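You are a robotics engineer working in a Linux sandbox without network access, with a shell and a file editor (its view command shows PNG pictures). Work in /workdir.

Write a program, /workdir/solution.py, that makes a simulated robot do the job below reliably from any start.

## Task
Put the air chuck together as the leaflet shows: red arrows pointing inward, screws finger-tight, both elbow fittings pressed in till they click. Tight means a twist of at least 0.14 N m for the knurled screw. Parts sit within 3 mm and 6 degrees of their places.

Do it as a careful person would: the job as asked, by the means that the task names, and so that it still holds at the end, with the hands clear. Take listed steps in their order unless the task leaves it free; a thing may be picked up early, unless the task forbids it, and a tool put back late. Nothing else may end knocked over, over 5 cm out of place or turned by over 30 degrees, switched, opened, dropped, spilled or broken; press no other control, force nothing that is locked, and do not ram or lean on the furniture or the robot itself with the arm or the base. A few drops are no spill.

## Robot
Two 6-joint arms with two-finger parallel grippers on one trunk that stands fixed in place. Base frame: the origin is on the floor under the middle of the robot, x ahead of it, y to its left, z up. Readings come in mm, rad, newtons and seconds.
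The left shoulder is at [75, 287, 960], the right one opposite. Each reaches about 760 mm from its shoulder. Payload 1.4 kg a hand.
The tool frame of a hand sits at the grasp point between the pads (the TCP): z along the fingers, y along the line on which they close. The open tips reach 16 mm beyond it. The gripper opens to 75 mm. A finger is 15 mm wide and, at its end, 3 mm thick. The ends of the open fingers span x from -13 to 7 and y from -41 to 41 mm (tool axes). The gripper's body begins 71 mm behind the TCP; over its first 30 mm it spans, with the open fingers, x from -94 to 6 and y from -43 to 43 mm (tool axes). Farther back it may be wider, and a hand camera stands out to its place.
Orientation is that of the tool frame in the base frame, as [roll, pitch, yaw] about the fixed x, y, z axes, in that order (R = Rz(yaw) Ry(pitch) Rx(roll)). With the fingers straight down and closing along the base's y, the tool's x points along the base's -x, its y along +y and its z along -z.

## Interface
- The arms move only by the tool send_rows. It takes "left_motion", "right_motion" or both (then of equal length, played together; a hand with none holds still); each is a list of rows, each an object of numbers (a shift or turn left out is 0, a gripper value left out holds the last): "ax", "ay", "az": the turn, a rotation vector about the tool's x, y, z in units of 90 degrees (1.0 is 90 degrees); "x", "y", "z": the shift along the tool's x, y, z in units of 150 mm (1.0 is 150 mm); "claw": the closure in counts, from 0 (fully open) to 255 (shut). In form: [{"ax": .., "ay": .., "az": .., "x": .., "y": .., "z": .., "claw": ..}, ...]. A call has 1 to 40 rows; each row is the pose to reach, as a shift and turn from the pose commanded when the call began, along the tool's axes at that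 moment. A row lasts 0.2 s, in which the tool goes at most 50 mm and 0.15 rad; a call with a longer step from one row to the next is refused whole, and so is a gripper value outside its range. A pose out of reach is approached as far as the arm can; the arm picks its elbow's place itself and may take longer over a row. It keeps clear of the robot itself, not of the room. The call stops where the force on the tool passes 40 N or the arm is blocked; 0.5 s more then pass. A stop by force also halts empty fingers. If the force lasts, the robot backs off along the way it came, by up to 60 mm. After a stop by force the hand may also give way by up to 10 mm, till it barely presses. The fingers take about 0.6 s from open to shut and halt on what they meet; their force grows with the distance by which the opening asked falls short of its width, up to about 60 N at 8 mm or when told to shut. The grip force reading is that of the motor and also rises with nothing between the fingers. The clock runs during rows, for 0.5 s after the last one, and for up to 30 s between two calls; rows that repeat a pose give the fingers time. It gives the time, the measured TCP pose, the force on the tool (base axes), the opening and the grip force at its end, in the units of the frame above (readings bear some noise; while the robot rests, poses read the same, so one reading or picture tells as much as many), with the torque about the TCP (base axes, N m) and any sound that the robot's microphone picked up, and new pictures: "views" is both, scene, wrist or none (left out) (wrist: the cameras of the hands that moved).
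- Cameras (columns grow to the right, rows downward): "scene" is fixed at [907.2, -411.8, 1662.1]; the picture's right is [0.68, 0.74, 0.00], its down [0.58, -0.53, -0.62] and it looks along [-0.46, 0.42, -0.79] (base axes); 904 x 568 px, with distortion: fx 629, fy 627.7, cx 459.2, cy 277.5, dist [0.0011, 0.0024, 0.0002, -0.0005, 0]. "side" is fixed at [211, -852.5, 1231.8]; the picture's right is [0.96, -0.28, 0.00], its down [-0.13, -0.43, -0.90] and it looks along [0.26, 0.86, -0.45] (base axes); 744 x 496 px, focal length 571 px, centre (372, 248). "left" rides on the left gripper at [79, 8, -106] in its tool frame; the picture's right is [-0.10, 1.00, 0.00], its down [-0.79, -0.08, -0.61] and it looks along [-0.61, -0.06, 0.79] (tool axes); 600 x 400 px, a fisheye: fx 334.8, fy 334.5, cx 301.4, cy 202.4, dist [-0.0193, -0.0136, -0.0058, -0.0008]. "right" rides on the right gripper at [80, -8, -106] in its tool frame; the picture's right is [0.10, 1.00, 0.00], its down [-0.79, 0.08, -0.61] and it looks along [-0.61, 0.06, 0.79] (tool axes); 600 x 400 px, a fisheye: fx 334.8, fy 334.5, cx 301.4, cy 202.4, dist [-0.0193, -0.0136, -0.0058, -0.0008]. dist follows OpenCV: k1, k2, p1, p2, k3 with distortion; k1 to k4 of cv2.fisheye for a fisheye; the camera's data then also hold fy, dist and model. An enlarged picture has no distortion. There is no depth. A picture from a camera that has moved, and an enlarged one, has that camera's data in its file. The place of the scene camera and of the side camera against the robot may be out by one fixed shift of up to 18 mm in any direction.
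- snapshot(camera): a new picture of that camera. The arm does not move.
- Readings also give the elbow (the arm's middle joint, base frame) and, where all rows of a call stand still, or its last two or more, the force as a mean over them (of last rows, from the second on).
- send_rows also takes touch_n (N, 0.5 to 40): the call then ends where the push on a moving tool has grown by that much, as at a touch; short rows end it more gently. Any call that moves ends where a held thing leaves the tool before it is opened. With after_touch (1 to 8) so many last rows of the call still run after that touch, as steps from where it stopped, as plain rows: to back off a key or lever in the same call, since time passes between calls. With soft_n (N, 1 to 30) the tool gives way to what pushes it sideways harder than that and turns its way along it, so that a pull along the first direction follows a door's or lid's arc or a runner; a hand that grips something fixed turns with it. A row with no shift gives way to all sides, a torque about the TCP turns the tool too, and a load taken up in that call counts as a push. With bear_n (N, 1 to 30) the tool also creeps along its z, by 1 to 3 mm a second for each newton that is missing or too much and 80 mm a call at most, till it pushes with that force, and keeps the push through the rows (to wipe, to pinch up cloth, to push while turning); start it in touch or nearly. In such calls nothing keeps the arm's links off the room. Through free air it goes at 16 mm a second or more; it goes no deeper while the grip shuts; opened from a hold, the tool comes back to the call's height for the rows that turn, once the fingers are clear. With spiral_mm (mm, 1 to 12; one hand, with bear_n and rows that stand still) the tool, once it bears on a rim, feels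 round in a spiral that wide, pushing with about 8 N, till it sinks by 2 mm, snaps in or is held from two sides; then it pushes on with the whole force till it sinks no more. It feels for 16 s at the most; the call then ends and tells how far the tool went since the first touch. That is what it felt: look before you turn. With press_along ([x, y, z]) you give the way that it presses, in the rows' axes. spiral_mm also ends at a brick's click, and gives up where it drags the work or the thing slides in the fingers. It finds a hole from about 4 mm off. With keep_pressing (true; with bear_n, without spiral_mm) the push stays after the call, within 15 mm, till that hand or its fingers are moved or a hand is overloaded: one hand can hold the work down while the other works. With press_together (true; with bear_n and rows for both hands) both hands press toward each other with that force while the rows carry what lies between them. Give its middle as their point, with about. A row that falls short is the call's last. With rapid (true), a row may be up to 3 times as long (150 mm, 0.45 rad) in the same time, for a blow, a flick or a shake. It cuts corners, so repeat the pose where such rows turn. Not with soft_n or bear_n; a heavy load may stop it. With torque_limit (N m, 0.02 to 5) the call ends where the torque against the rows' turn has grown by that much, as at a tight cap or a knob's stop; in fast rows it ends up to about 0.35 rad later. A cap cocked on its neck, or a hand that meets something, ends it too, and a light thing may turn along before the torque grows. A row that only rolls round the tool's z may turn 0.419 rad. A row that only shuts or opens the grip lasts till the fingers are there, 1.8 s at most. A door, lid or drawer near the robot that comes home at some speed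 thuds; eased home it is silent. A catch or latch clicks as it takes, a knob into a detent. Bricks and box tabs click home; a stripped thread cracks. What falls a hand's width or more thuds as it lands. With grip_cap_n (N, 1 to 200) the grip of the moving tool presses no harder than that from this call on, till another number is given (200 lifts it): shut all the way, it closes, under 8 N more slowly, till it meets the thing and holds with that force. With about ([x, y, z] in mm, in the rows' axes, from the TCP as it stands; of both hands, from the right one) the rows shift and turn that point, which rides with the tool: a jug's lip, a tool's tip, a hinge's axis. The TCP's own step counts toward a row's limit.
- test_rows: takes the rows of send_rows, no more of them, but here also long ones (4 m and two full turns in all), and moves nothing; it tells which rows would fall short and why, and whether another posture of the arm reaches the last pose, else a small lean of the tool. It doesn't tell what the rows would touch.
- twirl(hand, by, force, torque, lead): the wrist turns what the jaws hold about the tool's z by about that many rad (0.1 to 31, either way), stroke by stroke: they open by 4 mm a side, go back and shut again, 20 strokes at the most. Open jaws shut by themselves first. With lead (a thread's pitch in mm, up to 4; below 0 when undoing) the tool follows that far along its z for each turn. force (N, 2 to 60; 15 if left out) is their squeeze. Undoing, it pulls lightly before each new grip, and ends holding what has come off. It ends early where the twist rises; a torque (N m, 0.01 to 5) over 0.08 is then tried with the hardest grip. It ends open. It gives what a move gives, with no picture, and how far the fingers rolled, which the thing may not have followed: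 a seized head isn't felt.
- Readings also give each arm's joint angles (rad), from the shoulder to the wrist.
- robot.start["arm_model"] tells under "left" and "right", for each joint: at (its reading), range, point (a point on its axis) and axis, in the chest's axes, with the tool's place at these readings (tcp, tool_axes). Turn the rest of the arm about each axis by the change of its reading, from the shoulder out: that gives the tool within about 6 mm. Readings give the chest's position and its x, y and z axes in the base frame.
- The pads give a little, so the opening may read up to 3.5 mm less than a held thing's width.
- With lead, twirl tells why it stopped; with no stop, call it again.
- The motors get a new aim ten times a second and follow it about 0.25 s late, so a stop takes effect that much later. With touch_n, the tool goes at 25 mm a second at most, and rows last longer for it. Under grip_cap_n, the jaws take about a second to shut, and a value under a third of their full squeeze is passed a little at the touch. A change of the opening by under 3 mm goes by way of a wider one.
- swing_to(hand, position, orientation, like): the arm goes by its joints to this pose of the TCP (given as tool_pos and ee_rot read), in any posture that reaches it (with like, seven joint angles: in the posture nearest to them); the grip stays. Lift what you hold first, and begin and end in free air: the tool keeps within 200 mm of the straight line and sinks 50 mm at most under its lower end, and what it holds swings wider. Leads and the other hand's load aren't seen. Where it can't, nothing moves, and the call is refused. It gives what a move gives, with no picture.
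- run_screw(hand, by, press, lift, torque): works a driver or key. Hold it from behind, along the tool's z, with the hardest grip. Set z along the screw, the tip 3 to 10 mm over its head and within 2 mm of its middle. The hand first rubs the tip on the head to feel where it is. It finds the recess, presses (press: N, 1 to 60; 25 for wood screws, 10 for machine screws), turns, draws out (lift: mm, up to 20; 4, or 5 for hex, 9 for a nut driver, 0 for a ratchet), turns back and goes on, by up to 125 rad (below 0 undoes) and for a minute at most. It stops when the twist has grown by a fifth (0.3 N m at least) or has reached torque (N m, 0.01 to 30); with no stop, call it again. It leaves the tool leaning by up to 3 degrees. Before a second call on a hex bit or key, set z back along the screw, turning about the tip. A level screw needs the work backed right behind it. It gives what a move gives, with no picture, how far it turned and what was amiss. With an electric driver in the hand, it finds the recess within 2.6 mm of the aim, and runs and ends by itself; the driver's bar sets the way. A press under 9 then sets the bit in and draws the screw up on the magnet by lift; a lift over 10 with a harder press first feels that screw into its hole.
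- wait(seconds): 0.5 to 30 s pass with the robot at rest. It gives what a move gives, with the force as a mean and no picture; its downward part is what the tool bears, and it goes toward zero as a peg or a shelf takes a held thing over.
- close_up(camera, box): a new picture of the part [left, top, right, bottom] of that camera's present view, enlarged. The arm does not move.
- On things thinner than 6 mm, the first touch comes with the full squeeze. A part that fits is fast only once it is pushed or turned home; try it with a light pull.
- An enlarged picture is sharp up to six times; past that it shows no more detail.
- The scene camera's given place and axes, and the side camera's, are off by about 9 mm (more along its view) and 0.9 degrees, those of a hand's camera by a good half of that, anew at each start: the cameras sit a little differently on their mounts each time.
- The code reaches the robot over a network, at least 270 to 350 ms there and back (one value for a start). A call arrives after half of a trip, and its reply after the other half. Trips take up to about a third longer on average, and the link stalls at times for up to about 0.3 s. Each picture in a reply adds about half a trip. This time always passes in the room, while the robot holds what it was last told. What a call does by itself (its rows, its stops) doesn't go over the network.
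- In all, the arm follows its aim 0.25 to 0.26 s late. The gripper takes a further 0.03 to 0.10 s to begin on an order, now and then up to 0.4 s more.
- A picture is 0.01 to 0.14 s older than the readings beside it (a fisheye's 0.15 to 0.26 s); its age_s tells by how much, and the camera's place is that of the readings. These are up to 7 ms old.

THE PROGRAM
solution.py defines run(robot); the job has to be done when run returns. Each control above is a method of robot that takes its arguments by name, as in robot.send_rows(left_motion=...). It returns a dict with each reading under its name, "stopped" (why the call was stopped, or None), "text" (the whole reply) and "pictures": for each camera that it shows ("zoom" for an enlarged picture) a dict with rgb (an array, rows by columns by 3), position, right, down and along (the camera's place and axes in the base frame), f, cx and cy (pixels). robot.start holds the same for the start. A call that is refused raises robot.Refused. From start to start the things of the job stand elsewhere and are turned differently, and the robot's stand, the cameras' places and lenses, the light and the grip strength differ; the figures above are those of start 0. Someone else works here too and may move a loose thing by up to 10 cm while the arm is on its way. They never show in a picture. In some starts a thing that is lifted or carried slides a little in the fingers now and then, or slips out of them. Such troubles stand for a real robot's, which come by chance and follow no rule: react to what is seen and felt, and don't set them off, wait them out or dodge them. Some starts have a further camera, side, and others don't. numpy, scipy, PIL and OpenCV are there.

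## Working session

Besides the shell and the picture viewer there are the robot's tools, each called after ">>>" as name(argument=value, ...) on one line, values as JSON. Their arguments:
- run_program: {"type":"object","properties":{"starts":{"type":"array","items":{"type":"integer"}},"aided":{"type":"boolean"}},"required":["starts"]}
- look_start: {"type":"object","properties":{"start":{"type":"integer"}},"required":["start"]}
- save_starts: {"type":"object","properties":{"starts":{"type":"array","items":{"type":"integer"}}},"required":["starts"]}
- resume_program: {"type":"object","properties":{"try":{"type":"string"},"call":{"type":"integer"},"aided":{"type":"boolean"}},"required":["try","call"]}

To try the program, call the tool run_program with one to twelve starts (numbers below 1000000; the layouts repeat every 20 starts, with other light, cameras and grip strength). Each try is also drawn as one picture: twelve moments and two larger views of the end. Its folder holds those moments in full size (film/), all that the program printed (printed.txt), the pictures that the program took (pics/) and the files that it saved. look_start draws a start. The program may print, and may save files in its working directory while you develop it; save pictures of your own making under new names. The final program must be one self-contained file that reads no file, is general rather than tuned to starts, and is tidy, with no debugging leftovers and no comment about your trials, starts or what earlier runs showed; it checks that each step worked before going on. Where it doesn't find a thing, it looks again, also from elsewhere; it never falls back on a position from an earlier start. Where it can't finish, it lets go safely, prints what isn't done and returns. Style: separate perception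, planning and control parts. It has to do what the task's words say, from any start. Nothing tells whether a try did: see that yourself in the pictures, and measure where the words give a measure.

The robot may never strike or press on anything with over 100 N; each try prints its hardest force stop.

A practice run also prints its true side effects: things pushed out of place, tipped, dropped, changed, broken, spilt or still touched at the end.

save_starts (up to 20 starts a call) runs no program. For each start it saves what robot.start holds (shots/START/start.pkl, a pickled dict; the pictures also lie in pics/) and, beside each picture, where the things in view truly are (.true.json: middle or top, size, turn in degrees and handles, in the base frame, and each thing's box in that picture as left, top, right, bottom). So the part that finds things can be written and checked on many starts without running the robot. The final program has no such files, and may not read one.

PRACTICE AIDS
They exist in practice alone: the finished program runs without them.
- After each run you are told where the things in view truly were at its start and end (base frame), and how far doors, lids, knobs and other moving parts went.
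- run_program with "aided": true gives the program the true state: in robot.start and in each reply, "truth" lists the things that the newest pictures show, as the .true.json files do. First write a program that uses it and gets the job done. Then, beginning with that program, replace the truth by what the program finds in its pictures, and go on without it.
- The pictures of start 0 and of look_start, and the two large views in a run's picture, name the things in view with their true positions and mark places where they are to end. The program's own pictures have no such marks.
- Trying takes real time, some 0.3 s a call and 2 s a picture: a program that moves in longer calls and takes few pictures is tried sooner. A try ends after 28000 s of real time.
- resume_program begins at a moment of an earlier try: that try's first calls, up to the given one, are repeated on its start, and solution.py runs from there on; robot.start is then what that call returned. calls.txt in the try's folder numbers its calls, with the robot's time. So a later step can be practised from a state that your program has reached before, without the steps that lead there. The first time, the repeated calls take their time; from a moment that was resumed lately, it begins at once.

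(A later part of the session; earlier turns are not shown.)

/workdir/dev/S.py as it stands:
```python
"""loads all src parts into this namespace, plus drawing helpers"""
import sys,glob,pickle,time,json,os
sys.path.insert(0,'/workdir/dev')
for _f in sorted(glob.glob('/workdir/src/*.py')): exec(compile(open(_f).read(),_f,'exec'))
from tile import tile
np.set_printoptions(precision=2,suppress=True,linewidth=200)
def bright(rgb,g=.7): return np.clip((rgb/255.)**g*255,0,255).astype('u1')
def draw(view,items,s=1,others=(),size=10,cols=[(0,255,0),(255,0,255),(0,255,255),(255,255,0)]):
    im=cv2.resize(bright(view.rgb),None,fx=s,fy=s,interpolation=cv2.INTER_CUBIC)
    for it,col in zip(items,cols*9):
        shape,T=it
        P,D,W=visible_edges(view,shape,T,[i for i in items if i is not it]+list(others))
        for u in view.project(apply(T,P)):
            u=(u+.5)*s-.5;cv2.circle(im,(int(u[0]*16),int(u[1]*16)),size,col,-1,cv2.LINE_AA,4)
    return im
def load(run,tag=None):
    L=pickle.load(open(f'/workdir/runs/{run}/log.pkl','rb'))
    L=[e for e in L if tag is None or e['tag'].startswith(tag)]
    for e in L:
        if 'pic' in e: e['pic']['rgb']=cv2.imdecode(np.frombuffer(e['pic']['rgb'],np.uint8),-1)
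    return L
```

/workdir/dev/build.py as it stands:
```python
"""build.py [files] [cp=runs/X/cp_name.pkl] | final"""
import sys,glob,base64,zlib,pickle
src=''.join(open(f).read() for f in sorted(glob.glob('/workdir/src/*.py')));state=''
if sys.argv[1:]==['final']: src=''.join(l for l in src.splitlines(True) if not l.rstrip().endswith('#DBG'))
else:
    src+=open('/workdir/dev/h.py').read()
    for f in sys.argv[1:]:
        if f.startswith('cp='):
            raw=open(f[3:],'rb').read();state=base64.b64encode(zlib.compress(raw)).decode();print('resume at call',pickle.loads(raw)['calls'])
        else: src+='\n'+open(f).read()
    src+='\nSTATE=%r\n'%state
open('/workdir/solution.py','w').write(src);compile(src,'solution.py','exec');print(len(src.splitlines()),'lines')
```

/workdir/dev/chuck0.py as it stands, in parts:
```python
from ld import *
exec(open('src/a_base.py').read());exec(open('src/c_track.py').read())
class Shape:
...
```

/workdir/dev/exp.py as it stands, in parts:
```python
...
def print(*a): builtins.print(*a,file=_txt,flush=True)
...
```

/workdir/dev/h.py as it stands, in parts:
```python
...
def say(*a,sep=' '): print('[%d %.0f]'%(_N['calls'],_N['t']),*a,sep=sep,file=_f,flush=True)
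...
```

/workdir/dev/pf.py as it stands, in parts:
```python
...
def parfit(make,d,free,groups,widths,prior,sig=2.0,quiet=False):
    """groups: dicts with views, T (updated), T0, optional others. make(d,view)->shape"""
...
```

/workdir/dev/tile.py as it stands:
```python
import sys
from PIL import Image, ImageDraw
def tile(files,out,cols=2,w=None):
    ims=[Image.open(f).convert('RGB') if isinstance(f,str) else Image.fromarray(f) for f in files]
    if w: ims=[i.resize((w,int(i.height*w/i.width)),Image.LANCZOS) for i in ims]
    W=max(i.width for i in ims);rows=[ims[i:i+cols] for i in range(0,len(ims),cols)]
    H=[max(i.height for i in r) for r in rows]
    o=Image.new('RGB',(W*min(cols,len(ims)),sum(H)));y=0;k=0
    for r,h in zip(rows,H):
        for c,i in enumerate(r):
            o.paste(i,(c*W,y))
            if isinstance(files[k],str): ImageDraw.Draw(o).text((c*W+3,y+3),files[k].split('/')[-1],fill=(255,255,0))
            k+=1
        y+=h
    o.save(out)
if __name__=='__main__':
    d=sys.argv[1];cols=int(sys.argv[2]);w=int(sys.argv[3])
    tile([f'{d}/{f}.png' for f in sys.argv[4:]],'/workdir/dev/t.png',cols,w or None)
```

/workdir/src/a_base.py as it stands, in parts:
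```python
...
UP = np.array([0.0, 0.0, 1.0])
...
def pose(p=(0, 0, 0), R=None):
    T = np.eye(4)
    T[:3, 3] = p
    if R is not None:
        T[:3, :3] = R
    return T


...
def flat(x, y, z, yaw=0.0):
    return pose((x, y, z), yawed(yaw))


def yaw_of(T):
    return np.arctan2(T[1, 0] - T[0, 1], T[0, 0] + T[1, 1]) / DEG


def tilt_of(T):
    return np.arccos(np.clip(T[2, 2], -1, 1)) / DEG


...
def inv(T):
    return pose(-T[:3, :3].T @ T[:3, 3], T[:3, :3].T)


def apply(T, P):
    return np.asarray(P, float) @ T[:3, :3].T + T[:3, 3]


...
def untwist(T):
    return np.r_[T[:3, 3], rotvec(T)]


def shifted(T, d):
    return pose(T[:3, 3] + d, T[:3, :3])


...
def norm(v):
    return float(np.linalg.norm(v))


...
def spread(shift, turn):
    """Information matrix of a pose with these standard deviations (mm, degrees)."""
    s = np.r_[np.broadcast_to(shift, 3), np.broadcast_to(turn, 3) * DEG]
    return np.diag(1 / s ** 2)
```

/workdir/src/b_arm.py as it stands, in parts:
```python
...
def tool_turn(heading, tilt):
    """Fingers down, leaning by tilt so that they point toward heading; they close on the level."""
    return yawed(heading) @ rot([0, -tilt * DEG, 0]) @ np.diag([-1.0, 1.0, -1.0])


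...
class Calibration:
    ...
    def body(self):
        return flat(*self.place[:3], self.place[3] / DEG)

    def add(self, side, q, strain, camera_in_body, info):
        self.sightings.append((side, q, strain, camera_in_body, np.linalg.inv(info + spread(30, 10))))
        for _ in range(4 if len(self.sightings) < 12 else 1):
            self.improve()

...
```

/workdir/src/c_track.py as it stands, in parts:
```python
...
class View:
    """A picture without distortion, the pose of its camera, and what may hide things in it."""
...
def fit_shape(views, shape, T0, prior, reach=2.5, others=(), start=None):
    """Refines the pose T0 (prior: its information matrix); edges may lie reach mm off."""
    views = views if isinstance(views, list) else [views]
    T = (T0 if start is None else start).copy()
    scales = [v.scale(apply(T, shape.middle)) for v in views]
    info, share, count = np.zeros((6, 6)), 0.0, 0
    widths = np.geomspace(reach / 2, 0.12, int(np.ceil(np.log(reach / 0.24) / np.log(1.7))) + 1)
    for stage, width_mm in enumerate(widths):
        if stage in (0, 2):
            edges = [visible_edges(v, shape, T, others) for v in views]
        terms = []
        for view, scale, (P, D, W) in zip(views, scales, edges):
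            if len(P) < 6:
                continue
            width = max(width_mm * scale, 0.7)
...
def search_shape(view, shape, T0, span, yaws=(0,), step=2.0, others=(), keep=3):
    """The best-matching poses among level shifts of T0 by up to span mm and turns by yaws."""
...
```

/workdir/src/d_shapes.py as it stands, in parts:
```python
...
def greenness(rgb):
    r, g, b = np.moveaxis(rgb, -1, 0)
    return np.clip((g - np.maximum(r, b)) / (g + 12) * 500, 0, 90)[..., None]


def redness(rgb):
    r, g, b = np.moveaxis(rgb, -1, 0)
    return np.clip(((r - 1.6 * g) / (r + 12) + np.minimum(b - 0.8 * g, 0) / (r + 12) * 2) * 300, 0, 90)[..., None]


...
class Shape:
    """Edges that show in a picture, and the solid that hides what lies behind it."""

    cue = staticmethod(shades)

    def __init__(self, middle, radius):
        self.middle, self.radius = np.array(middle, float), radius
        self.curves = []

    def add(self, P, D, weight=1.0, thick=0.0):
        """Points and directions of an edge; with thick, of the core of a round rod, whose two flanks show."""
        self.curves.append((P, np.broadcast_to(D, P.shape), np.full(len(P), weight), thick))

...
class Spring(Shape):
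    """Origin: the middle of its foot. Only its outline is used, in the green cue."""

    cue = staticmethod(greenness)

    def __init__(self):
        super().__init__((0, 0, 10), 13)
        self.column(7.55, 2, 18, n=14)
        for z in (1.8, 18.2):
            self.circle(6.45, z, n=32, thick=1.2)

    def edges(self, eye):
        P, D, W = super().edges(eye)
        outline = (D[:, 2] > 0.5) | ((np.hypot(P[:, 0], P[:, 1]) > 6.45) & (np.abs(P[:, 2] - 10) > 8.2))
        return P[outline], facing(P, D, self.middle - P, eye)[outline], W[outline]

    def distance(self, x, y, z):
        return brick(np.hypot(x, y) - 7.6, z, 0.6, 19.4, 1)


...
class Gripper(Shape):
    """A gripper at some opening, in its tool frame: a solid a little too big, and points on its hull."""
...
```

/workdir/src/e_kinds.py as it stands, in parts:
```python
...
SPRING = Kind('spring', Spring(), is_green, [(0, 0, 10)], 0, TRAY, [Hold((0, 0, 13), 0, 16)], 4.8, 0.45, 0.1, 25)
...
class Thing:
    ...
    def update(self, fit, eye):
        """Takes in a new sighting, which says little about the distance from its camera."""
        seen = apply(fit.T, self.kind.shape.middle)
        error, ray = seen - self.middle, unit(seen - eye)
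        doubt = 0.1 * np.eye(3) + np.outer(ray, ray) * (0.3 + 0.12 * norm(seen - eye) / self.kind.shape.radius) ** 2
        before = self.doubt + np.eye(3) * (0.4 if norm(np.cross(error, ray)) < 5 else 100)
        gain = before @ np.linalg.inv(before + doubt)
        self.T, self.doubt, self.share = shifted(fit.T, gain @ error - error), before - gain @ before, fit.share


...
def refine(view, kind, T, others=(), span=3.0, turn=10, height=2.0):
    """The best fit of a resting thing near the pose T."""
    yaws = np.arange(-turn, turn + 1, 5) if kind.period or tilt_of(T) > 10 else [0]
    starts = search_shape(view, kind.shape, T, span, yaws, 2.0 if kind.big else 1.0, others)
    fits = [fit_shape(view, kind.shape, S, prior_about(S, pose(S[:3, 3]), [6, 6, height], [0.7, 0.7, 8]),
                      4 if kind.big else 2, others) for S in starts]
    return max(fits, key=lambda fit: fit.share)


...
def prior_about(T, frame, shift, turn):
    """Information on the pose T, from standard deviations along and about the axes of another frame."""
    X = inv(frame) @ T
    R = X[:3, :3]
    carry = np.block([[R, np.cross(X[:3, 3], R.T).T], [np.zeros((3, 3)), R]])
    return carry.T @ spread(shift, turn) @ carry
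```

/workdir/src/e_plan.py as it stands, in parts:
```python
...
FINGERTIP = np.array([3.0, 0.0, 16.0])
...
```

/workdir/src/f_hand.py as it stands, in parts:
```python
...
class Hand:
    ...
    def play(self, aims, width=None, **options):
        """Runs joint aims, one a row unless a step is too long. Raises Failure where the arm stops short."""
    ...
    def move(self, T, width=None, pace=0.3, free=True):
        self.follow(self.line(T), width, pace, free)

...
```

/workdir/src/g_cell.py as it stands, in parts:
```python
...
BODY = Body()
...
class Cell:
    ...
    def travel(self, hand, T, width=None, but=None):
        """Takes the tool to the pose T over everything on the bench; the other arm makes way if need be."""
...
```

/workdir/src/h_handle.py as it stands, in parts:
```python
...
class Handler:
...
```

View /workdir/dev/t.png

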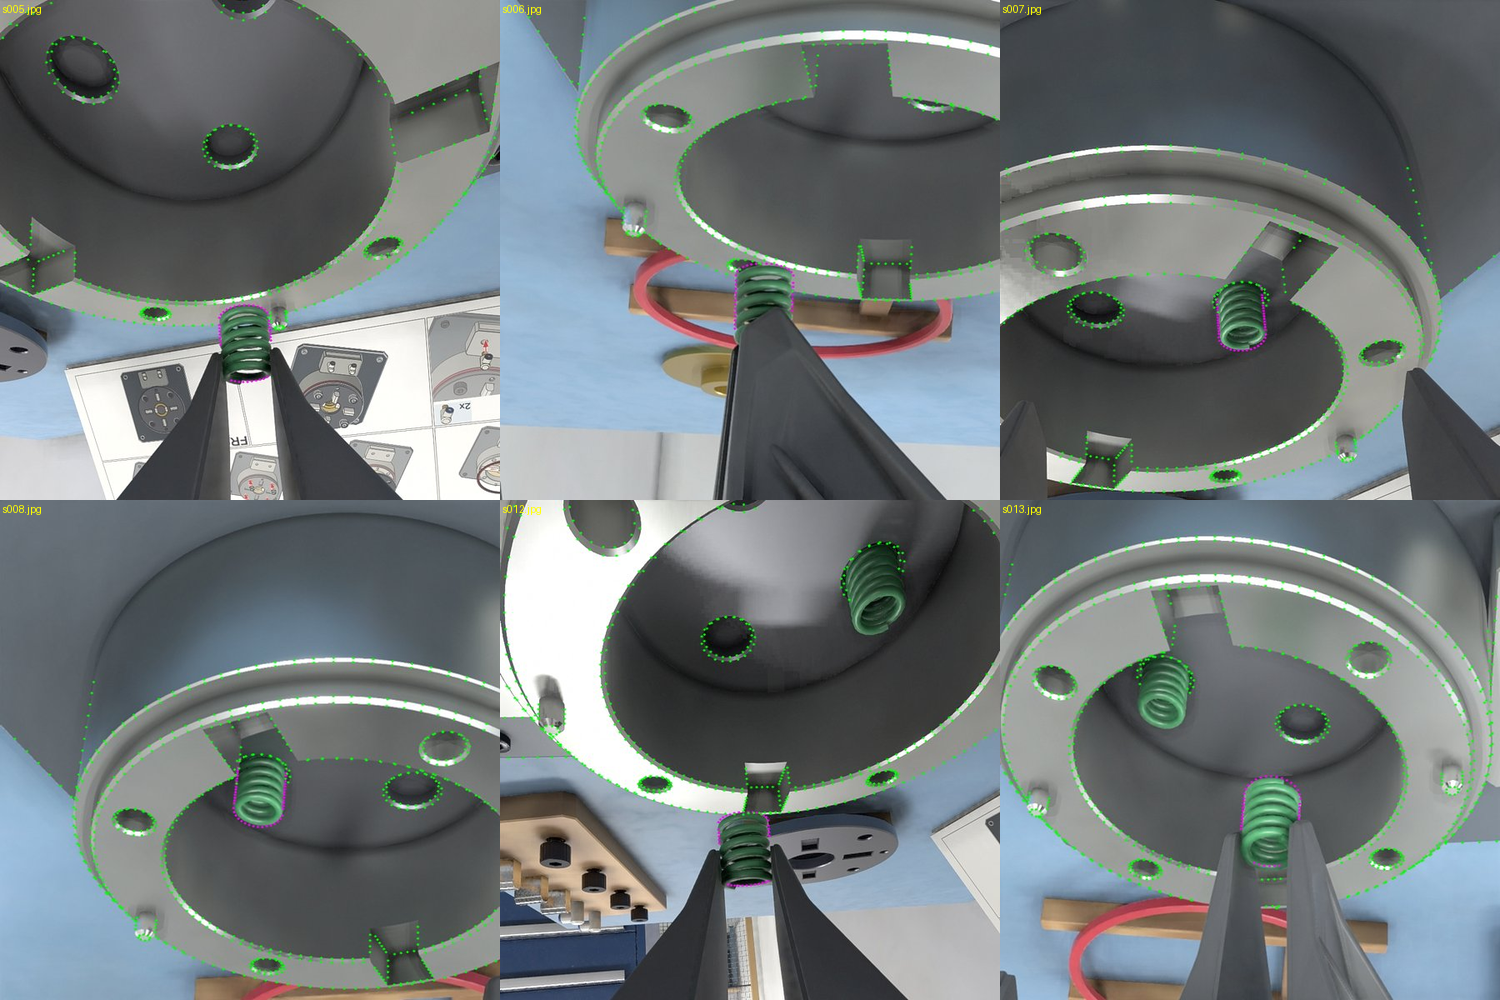

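```bash
cd /workdir && cat >> dev/S.py <<'E'
def _mk(L):
    out=[]
    for n,w,T in L:
        if n=='Group': s=BODY
        elif n=='Gripper': s=Gripper(w)
        else: s=globals()[n]()
        out.append((s,T))
    return out
def views(run,tag=None,ns=None):
    out=[]
    for e in pickle.load(open(f'/workdir/runs/{run}/views.pkl','rb')):
        if (tag and e['tag']!=tag) or (ns and e['n'] not in ns): continue
        v=View(dict(rgb=cv2.imdecode(np.frombuffer(e['jpg'],np.uint8),-1),f=e['f'],cx=e['centre'][0]+.5,cy=e['centre'][1]+.5),e['camera'],_mk(e['blockers']))
        v.items,v.others,v.n=_mk(e['items']),_mk(e['others']),e['n'];out.append(v)
    return out
E
cat > dev/hx.py <<'E'
from pf import *
class Helix(Shape):
    def __init__(s,d):
        super().__init__((0,0,10),13);s.d=d
        u=np.linspace(0,1,130);a=d['hand']*(u-1)*d['N']*2*np.pi
        P=np.c_[d['R']*np.cos(a),d['R']*np.sin(a),d['z0']+(d['z1']-d['z0'])*u];D=np.gradient(P,axis=0);D/=np.linalg.norm(D,axis=1)[:,None]
        s.add(P,D,thick=d['r'])
    def distance(s,x,y,z):
        d=s.d;a=d['hand']*np.arctan2(y,x)/(2*np.pi);p=(d['z1']-d['z0'])/d['N']
        k=np.clip(np.round((z-d['z1'])/p-a),np.ceil(-d['N']-a),np.floor(-a))
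        return np.hypot(np.hypot(x,y)-d['R'],z-d['z1']-(k+a)*p)-d['r']
V=views('012_start0','look')+views('012_start3','look')
if __name__=='__main__':
  for hand in(1,-1):
    d=dict(hand=hand,N=5.5,R=6.4,r=1.25,z0=1.25,z1=18.75);G=[]
    for v in V:
        S=Helix(d);T0=v.items[0][1];T0=pose(T0[:3,3])
        fs=[fit_shape(v,S,T,prior_about(T,T0,[3,3,3],[.5,.5,15]),1.5) for T in search_shape(v,S,T0,3,range(0,360,30),1,keep=5)]
        f=max(fs,key=lambda f:f.share);print(hand,v.n,'%.2f'%f.share,f.count,round(yaw_of(f.T)),f.T[:3,3]);G.append(dict(views=[v],T=f.T,T0=f.T))
    if hand==1:
        d=parfit(lambda d,w:Helix(d),d,['N','r','z1'],G,[.5,.4,.3,.2,.15,.15,.1],spread(2,[.5,.5,10]),sig=.5)
        tile([draw(g['views'][0],[(Helix(d),g['T'])],size=22,cols=[(255,0,255)]) for g in G[:6]],'dev/t.png',3,500)
E
python dev/hx.py
```

```text
1 3 0.71 164 -73 [402.26 281.23 757.45]
1 4 0.67 195 -21 [403.2  280.2  755.09]
1 3 0.74 155 -148 [404.22 307.78 756.98]
1 4 0.71 197 88 [403.95 310.53 755.41]
1 9 0.74 154 -63 [404.33 361.61 756.6 ]
1 10 0.70 192 114 [401.8  366.26 756.52]
1 11 0.70 190 180 [402.75 365.16 755.94]
share [0.66 0.61 0.72 0.71 0.69 0.7  0.67] 
 {'N': 5.53, 'r': 1.21, 'z1': 19.67} 
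sd [0.02 0.01 0.09]
-1 3 0.67 165 17 [402.1  282.26 757.06]
-1 4 0.62 199 26 [404.31 277.35 754.26]
-1 3 0.72 153 22 [404.84 306.93 756.37]
-1 4 0.68 192 101 [403.64 311.95 756.42]
-1 9 0.68 152 21 [404.66 361.19 755.24]
-1 10 0.65 195 28 [404.55 363.27 756.16]
-1 11 0.67 192 28 [402.68 365.69 756.56]
```

View /workdir/dev/t.png

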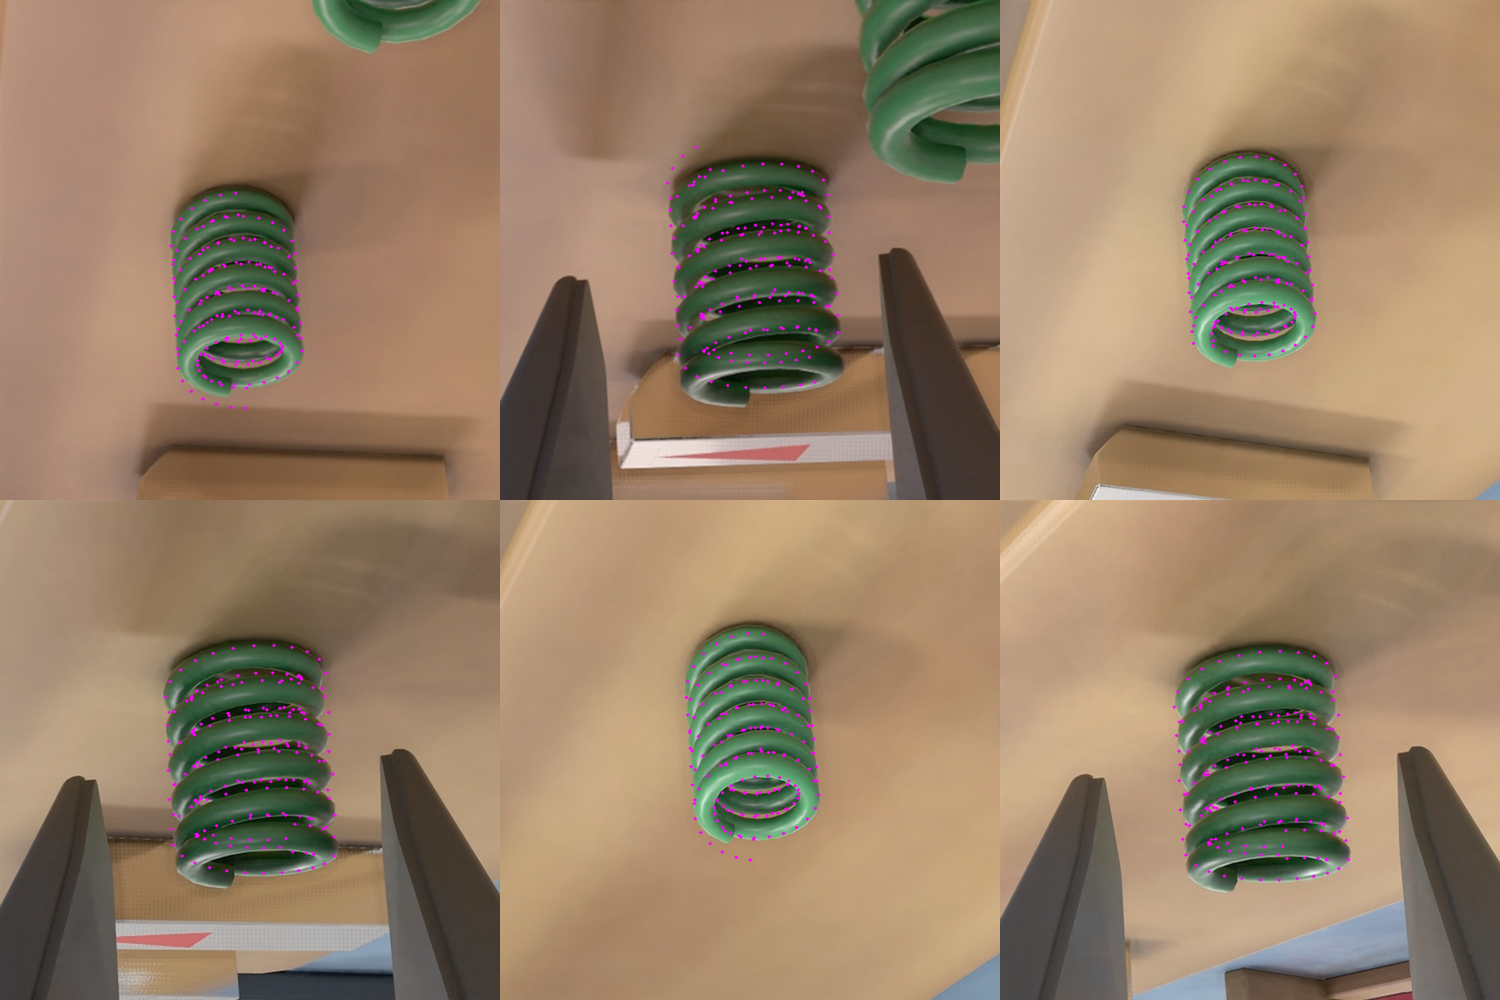

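```bash
cd /workdir && python - <<'E'
import re
s=open('src/d_shapes.py').read()
s=s.replace('''def redness(rgb):''','''def filled_greenness(rgb):
    """Greenness with the gaps between a spring's coils closed."""
    disc = cv2.getStructuringElement(cv2.MORPH_ELLIPSE, (21, 21))
    return cv2.morphologyEx(cv2.blur(greenness(rgb), (3, 3)), cv2.MORPH_CLOSE, disc)[..., None]


def redness(rgb):''')
s=s.replace('''    """Edges that show in a picture, and the solid that hides what lies behind it."""

    cue = staticmethod(shades)
''','''    """Edges that show in a picture, true to within rough mm, and the solid that hides what lies behind it."""

    cue = staticmethod(shades)
    rough = 0.12
''')
s=s.replace('''    cue = staticmethod(greenness)

''','''    cue = staticmethod(filled_greenness)
    rough = 0.5

''')
open('src/d_shapes.py','w').write(s)
s=open('src/c_track.py').read()
s=s.replace("np.geomspace(reach / 2, 0.12, int(np.ceil(np.log(reach / 0.24) / np.log(1.7))) + 1)","np.geomspace(reach / 2, shape.rough, int(np.ceil(np.log(reach / 2 / shape.rough) / np.log(1.7))) + 1)")
open('src/c_track.py','w').write(s)
E
cat > dev/hx.py <<'E'
from pf import *
V=views('012_start0','look')+views('012_start3','look');ims=[]
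for v in V:
    f=refine(v,SPRING,v.items[0][1],v.others,3,0,3);print(v.n,'%.2f'%f.share,f.count,f.T[:3,3]);ims.append(draw(v,[(SPRING.shape,f.T)],size=22,cols=[(255,0,255)]))
for ns in((5,6),(7,8),(12,13),(14,15)):
    W=views('012_start3',ns=ns);T=W[0].items[0][1];f=fit_shape(W,SPRING.shape,T,spread(2,3),2.5,[W[0].items[1]]);print(ns,'%.2f'%f.share,f.count,untwist(inv(T)@f.T)*[1,1,1,57,57,57])
tile(ims[:6],'dev/t.png',3,400)
E
python dev/hx.py
```

```text
3 1.00 60 [402.54 280.01 755.03]
4 0.82 60 [405.29 272.87 753.43]
3 1.03 60 [405.07 306.13 755.21]
4 0.84 47 [408.44 300.94 752.54]
9 1.03 60 [404.07 361.88 755.17]
10 0.84 60 [406.52 360.48 753.97]
11 0.91 60 [406.55 360.53 753.15]
(5, 6) 1.01 77 [ 0.17 -0.22  0.07 -1.69 -1.31  0.  ]
(7, 8) 1.00 94 [-0.15  0.11  0.1   0.45  0.78 -0.  ]
(12, 13) 0.92 75 [ 0.13 -0.24  0.19 -1.92 -0.56 -0.01]
(14, 15) 1.00 56 [-0.5  -0.11  0.28 -0.59  1.66  0.  ]
```

View /workdir/dev/t.png

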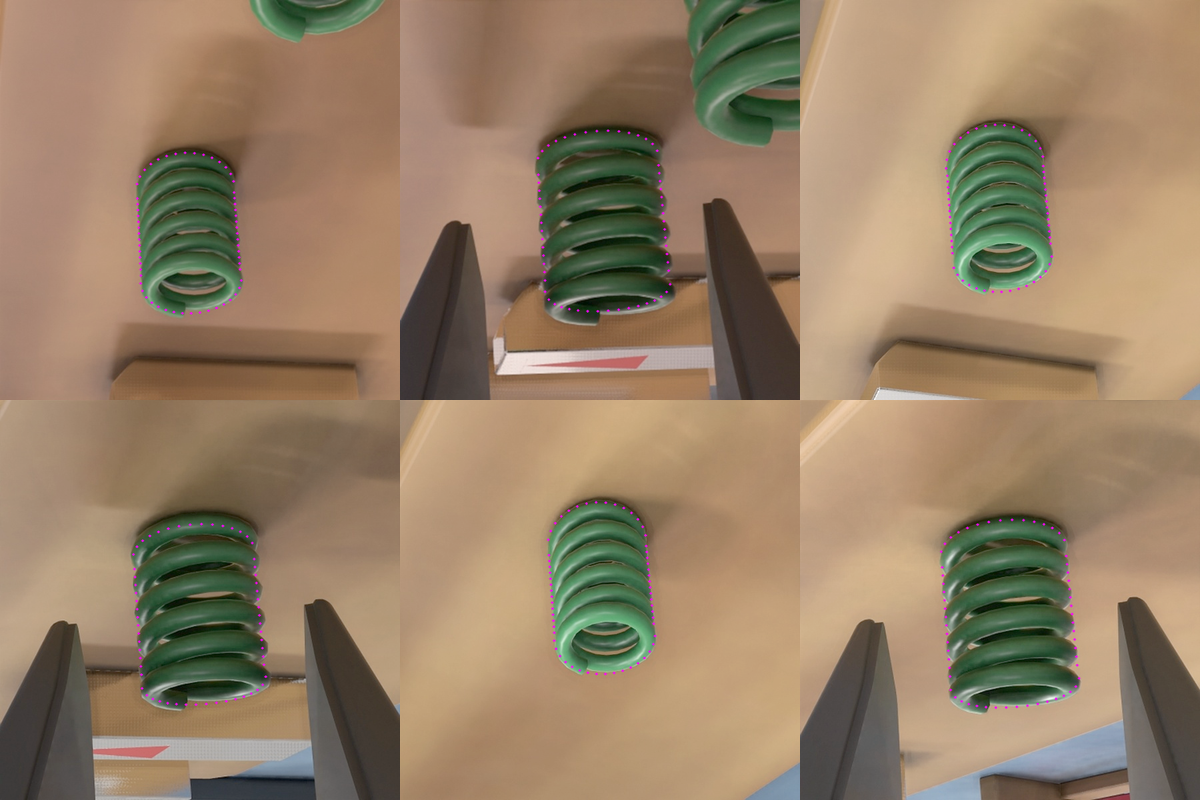

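```bash
cd /workdir && python - <<'E'
s=open('src/e_kinds.py').read()
s=s.replace("(0.3 + 0.12 * norm(seen - eye) / self.kind.shape.radius) ** 2","(0.3 + shape.rough * norm(seen - eye) / shape.radius) ** 2")
s=s.replace("        seen = apply(fit.T, self.kind.shape.middle)\n","        shape = self.kind.shape\n        seen = apply(fit.T, shape.middle)\n")
s=s.replace("""    yaws = np.arange(-turn, turn + 1, 5) if kind.period or tilt_of(T) > 10 else [0]
""","""    turns = kind.period or tilt_of(T) > 10
    yaws = np.arange(-turn, turn + 1, 5) if turns else [0]
""").replace("[6, 6, height], [0.7, 0.7, 8]),","[6, 6, height], [0.7, 0.7, 8 if turns else 0.01]),")
open('src/e_kinds.py','w').write(s)
E
cat > dev/x5.py <<'E'
def exp(cell):
    H=Handler(cell);h=cell.left;goal=cell.body@flat(28,0,-49);cell.travel(h,shifted(goal,UP*70)@inv(h.load.T)) if 0 else None
    for hd,up in((-22,70),(-22,12)):
        R=tool_turn(hd,40);T=pose(goal[:3,3]+UP*(up+13)-R@FINGERTIP,R)
        cell.travel(h,T) if up>50 else h.move(T)
        say('q',h.q*1e3,'strain',h.strain*1e3)
        def rep(tag,q0,r): say(tag,'dq',(h.q-q0)*1e3,'strain',h.strain*1e3,'raw',np.delete(r['left_joint angles'],2)*1e3,'pos',np.array(r['left_tool_pos']))
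        for k in range(3):
            q0=h.q;r=h.play([h.aim]*4);rep('still',q0,r)
        for j,d in((3,4),(3,4),(3,4),(3,-8),(3,-8),(3,-4),(3,-4),(4,6),(4,6),(4,-12),(4,-6),(4,-6),(5,30),(5,-30)):
            q0=h.q;r=h.play([h.aim+np.eye(6)[j]*d*1e-3]*4);rep('j%d %+d'%(j+1,d),q0,r)
    print(r['text'][:900])
E
python dev/build.py dev/x5.py cp=runs/012_start3/cp_held0.pkl; sed -n 44,50p runs/012_start3/calls.txt | cut -c1-200
```

```text
resume at call 47
1811 lines
44 150.9 s send_rows
45 151.2 s close_up
46 153.5 s send_rows
47 156.2 s send_rows
48 163.6 s send_rows
49 169.3 s send_rows
50 169.7 s close_up
```

>>> resume_program(try="012_start3", call=47)

```text
start 3: the program ran to its end; ended at 219 s after 36 calls; force stops 0; side effects: chuck spring is still touched; picture: runs/013_start3/film.png
truly, at the start (base frame, mm): green spring middle [382.0, 425.0, 768.0], turned -87.0 degrees; green spring middle [384.0, 370.0, 768.0], turned -87.0 degrees; green spring middle [387.0, 315.0, 768.0], turned -87.0 degrees; bronze piston middle [689.0, 373.0, 748.0], turned -81.0 degrees; wedge slide middle [414.0, 257.0, 764.0], turned 7.0 degrees; wedge slide middle [416.0, 205.0, 764.0], turned -1.0 degrees; red seal ring middle [622.0, 204.0, 757.0], turned -101.0 degrees; chuck cover middle [638.0, -250.0, 759.0], turned -76.0 degrees; locating block middle [383.0, -186.0, 769.0], turned 11.0 degrees; locating block middle [390.0, -229.0, 769.0], turned 5.0 degrees; locating block middle [396.0, -273.0, 769.0], turned 11.0 degrees; locating block middle [402.0, -317.0, 770.0], turned 5.0 degrees; knurled screw middle [441.0, -193.0, 761.0], turned -82.0 degrees; knurled screw middle [451.0, -262.0, 761.0], turned -82.0 degrees; knurled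 screw middle [461.0, -331.0, 761.0], turned -82.0 degrees; knurled screw middle [471.0, -401.0, 761.0], turned -82.0 degrees
truly, at the end (base frame, mm): green spring middle [382.0, 425.0, 768.0], turned -87.0 degrees; green spring middle [384.0, 370.0, 768.0], turned -87.0 degrees; green spring middle [594.0, -4.0, 773.0], turned -42.0 degrees; bronze piston middle [689.0, 373.0, 748.0], turned -81.0 degrees; wedge slide middle [414.0, 257.0, 764.0], turned 7.0 degrees; wedge slide middle [416.0, 205.0, 764.0], turned -1.0 degrees; red seal ring middle [622.0, 204.0, 757.0], turned -101.0 degrees; chuck cover middle [638.0, -250.0, 759.0], turned -76.0 degrees; locating block middle [383.0, -186.0, 769.0], turned 11.0 degrees; locating block middle [390.0, -229.0, 769.0], turned 5.0 degrees; locating block middle [396.0, -273.0, 769.0], turned 11.0 degrees; locating block middle [402.0, -317.0, 770.0], turned 5.0 degrees; knurled screw middle [441.0, -193.0, 761.0], turned -82.0 degrees; knurled screw middle [451.0, -262.0, 761.0], turned -82.0 degrees; knurled screw middle [461.0, -331.0, 761.0], turned -82.0 degrees; knurled screw middle [471.0, -401.0, 761.0], turned -82.0 degrees
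t: 218.6
left_tool_pos: [589.1, 2.5, 783.8]
left_ee_rot: [-3.108, 0.648, 2.836]
left_force: [-0.8, -0.6, 1.6]
left_mean force: [-1.11, 0.94, 0.69]
left_torque: [-0.01, 0.04, 0.02]
left_grip_width: 14.2
left_finger_force: 20.8
left_joint angles: [0.527, 1.114, 0.0, 0.998, 0.389, 1.672, 0.176]
left_elbow: [282.9, 170.0, 1074.7]
right_tool_pos: [333.6, -285.7, 955.5]
right_ee_rot: [3.103, 0.224, -3.108]
right_force: [0.9, -1.1, 0.0]
right_mean force: [0.9, -0.14, 0.01]
right_torque: [0.01, -0.02, 0.03]
right_grip_width: 74.6
right_finger_force: 0.0
right_joint angles: [0.03, -0.028, 0.0, 1.937, 1.011, 1.532, -0.003]
right_elbow: [69.9, -300.4, 1223.7]
left joints allow a turn about the tool's z of: [2.269, -1.92]
chest position: [-0.0, 0.0, 960.0]
chest axes: [[1.0, 0.0, 0.0], [0.0, 1.0, 0.0], [0.0, 0.0, 1.0]]
```

```bash
cd /workdir && cut -c1-210 runs/013_start3/log.txt | sed 's/  */ /g'
```

```text
[48 160] follow left err [-0.2 -8.49 -8.03 12.58 -2.76 1.69] way [ 1. 1. 1. -1. 1. 1.] run [ -0. 813.97 30.65 -40.74 783.28 -0. ]
[48 160] q [ 521.81 1036.84 882.82 587.85 1672.15 170.67] strain [ 2.87 9.23 8.7 -13.78 5.33 0.67]
[49 162] still dq [ 0.07 -1.39 2.48 -1.69 -0.01 0. ] strain [ 2.8 10.63 6.22 -12.09 5.35 0.67] raw [ 522. 1035. 885. 586. 1672. 171.] pos [589.4 6.4 847.9]
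[50 163] still dq [-0. 0.17 0.02 -0.08 -0. 0. ] strain [ 2.8 10.46 6.2 -12.02 5.35 0.66] raw [ 522. 1035. 885. 586. 1672. 171.] pos [589.4 6.4 847.8]
[51 165] still dq [ 0.21 0.11 0.08 0.01 -0.02 0.06] strain [ 2.59 10.35 6.12 -12.03 5.37 0.61] raw [ 522. 1035. 885. 586. 1672. 171.] pos [589.3 6.3 847.7]
[52 166] j4 +4 dq [ 0.07 -0.47 1.25 -0.62 -0.01 0.04] strain [ 2.52 10.82 4.87 -7.41 5.38 0.57] raw [ 522. 1035. 887. 586. 1672. 171.] pos [589.2 6.3 847.6]
[53 168] j4 +4 dq [-0.09 -0.61 10.66 -3.98 -0.06 -1.76] strain [ 2.61 11.43 -5.79 0.57 5.45 2.33] raw [ 522. 1035. 897. 581. 1672. 169.] pos [587.7 7.3 844.6]
[54 170] j4 +4 dq [ 0.21 0.11 0.08 0.01 -0.03 0.06] strain [ 2.41 11.32 -5.87 4.55 5.47 2.27] raw [ 522. 1035. 897. 581. 1672. 169.] pos [587.6 7.2 844.5]
[55 171] j4 -8 dq [ 0.52 2.96 -7.53 3.1 0.12 0.02] strain [ 1.89 8.36 1.66 -6.55 5.35 2.25] raw [ 524. 1037. 890. 585. 1672. 169.] pos [588.3 6.5 845.1]
[56 173] j4 -8 dq [-0.14 -2.65 5.26 -8.52 -0.12 0.27] strain [ 2.03 11.02 -3.6 -6.03 5.47 1.97] raw [ 522. 1035. 895. 576. 1672. 169.] pos [589. 6.1 845.7]
[57 175] j4 -4 dq [ 0.91 3.45 -9.43 3.5 2.05 1.52] strain [ 1.12 7.57 5.83 -13.52 3.42 0.45] raw [ 524. 1038. 885. 579. 1674. 171.] pos [589.9 5.3 846.7]
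[58 176] j4 -4 dq [ 0.11 -2.1 7.67 -12.93 -0.16 0.22] strain [ 1.01 9.67 -1.84 -4.59 3.58 0.24] raw [ 524. 1037. 894. 567. 1674. 171.] pos [590.9 4.6 846.6]
[59 178] j5 +6 dq [-0.67 0.56 -1.14 0.68 -0.23 -0.29] strain [ 1.68 9.11 -0.7 -5.28 9.81 0.52] raw [ 522. 1037. 892. 567. 1674. 171.] pos [591.1 4.9 846.6]
[60 180] j5 +6 dq [-0.37 2.08 -3.36 2.1 8.35 0.01] strain [ 2.05 7.03 2.66 -7.38 7.46 0.52] raw [ 524. 1038. 888. 569. 1682. 171.] pos [592. 6.3 846.4]
[61 181] j5 -12 dq [ 0.57 -2.38 4.75 -2.66 -0.84 0.17] strain [ 1.48 9.42 -2.09 -4.72 -3.7 0.35] raw [ 524. 1037. 894. 567. 1681. 171.] pos [591.5 6. 846.4]
[62 183] j5 -6 dq [ 0.14 1.59 -3.44 2.29 -5.04 0.05] strain [ 1.34 7.83 1.35 -7.01 -4.66 0.3 ] raw [ 524. 1038. 890. 569. 1676. 171.] pos [591.2 5.1 846.4]
[63 184] j5 -6 dq [-0.14 0.54 -1.17 0.6 -3.75 -0.05] strain [ 1.49 7.29 2.52 -7.6 -6.9 0.35] raw [ 524. 1038. 888. 569. 1672. 171.] pos [591. 4.6 846.4]
[64 186] j6 +30 dq [-0.91 -1.92 4.52 -6.17 -2.49 22.79] strain [ 2.4 9.2 -2. -1.43 -4.42 7.56] raw [ 522. 1037. 894. 564. 1670. 194.] pos [591.2 3.5 846.6]
[65 188] j6 -30 dq [ 0.35 1.61 -2.99 1.84 -0.01 -15.68] strain [ 2.05 7.59 0.99 -3.27 -4.41 -6.76] raw [ 522. 1038. 890. 565. 1670. 178.] pos [591.4 3.9 846.5]
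[66 191] follow left err [-0.58 -4.62 7.98 -3.45 1.3 2.27] way [ 1. 1. 1. -1. 1. -1.] run [ 0.41 76.77 103.68 -161.8 5.6 -9.35]
[66 191] q [ 522.46 1110.63 1002.2 400.09 1676.79 171.02] strain [ 3.25 9.63 -3.27 -4.07 2.18 -3.84]
[67 192] still dq [ 2.82 1.26 -1.58 1.47 1.99 -0.27] strain [ 0.42 8.37 -1.69 -5.54 0.19 -3.57] raw [ 525. 1112. 1000. 401. 1679. 171.] pos [587.3 6.5 782.2]
[68 194] still dq [ 0.13 0.07 -0.09 -0.1 -0.02 0.04] strain [ 0.29 8.3 -1.59 -5.44 0.21 -3.61] raw [ 525. 1112. 1000. 401. 1679. 171.] pos [587.3 6.4 782.2]
[69 196] still dq [0. 0. 0. 0. 0. 0.] strain [ 0.29 8.3 -1.59 -5.44 0.21 -3.61] raw [ 525. 1112. 1000. 401. 1679. 171.] pos [587.3 6.4 782.2]
[70 197] j4 +4 dq [-0.18 -1.12 2.76 -1.76 0.02 -0.03] strain [ 0.48 9.42 -4.35 0.32 0.19 -3.57] raw [ 525. 1112. 1004. 400. 1679. 171.] pos [587.2 6.6 782.1]
[71 199] j4 +4 dq [ 0.36 1.11 -2.77 3.77 0.12 -1.54] strain [ 0.12 8.31 -1.58 0.56 0.07 -2.04] raw [ 525. 1112. 1000. 403. 1679. 169.] pos [586.9 6.6 782. ]
[72 201] j4 +4 dq [-1.24 1.27 -2.94 6.51 -0.23 0.11] strain [ 1.37 7.04 1.36 -1.95 0.29 -2.14] raw [ 524. 1114. 998. 410. 1679. 169.] pos [586.6 7.6 781.6]
[73 202] j4 -8 dq [ 0.34 0.55 -0.94 -0.08 0.24 1.52] strain [ 1.02 6.49 2.3 -9.87 0.05 -3.66] raw [ 525. 1114. 997. 410. 1679. 171.] pos [586.7 7.3 781.6]
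[74 204] j4 -8 dq [ 0.15 -0.94 3.26 -14.36 -0.16 0.06] strain [ 0.87 7.42 -0.96 -3.51 0.21 -3.73] raw [ 525. 1112. 1000. 396. 1679. 171.] pos [588.7 6. 782.5]
[75 206] j4 -4 dq [ 0.64 0.96 -1.74 0.83 0.03 -0.05] strain [ 0.23 6.46 0.78 -8.34 0.17 -3.68] raw [ 525. 1114. 998. 396. 1679. 171.] pos [588.6 5.6 782.5]
[76 207] j4 -4 dq [-0.3 0.29 -1.5 -0.63 0.1 -0.12] strain [ 0.53 6.17 2.28 -11.71 0.07 -3.56] raw [ 525. 1114. 997. 396. 1679. 171.] pos [589.2 5.5 782.9]
[77 209] j5 +6 dq [ 0.31 -2.22 3.46 -4.58 -0.05 -1.33] strain [ 0.22 8.39 -1.17 -7.13 6.13 -2.23] raw [ 525. 1112. 1000. 391. 1679. 169.] pos [589.4 5.2 783.5]
[78 210] j5 +6 dq [ 0.23 2.23 -4.02 2. 4.94 -0.31] strain [-0.01 6.16 2.85 -9.13 7.18 -1.92] raw [ 525. 1114. 997. 394. 1684. 169.] pos [590.1 5.6 783.4]
[79 212] j5 -12 dq [-0.16 0.05 0.37 -0.67 -1.96 -0.06] strain [ 0.15 6.11 2.48 -8.46 -2.85 -1.86] raw [ 525. 1114. 997. 393. 1682. 169.] pos [590. 5.4 783.3]
[80 214] j5 -6 dq [ 1.14 -0.33 0.22 0.32 0.3 0.18] strain [-0.98 6.44 2.26 -8.78 -9.16 -2.05] raw [ 527. 1114. 997. 393. 1682. 169.] pos [589.6 4.9 783.4]
[81 215] j5 -6 dq [ 0.27 -0.22 0.41 0.25 -8.11 1.53] strain [-1.26 6.66 1.85 -9.04 -7.04 -3.58] raw [ 527. 1114. 997. 393. 1674. 171.] pos [588.7 3.6 783.3]
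[82 217] j6 +30 dq [-1.23 0.29 -0.42 -0.41 -4.24 21.58] strain [-0.03 6.36 2.27 -8.62 -2.81 4.84] raw [ 525. 1114. 997. 393. 1670. 192.] pos [588.6 2.6 783.3]
[83 219] j6 -30 dq [ 1.42 -0.72 0.98 -3.71 1.89 -16.09] strain [-1.45 7.08 1.29 -4.91 -4.7 -9.08] raw [ 527. 1114. 998. 389. 1672. 176.] pos [589.1 2.5 783.8]
```

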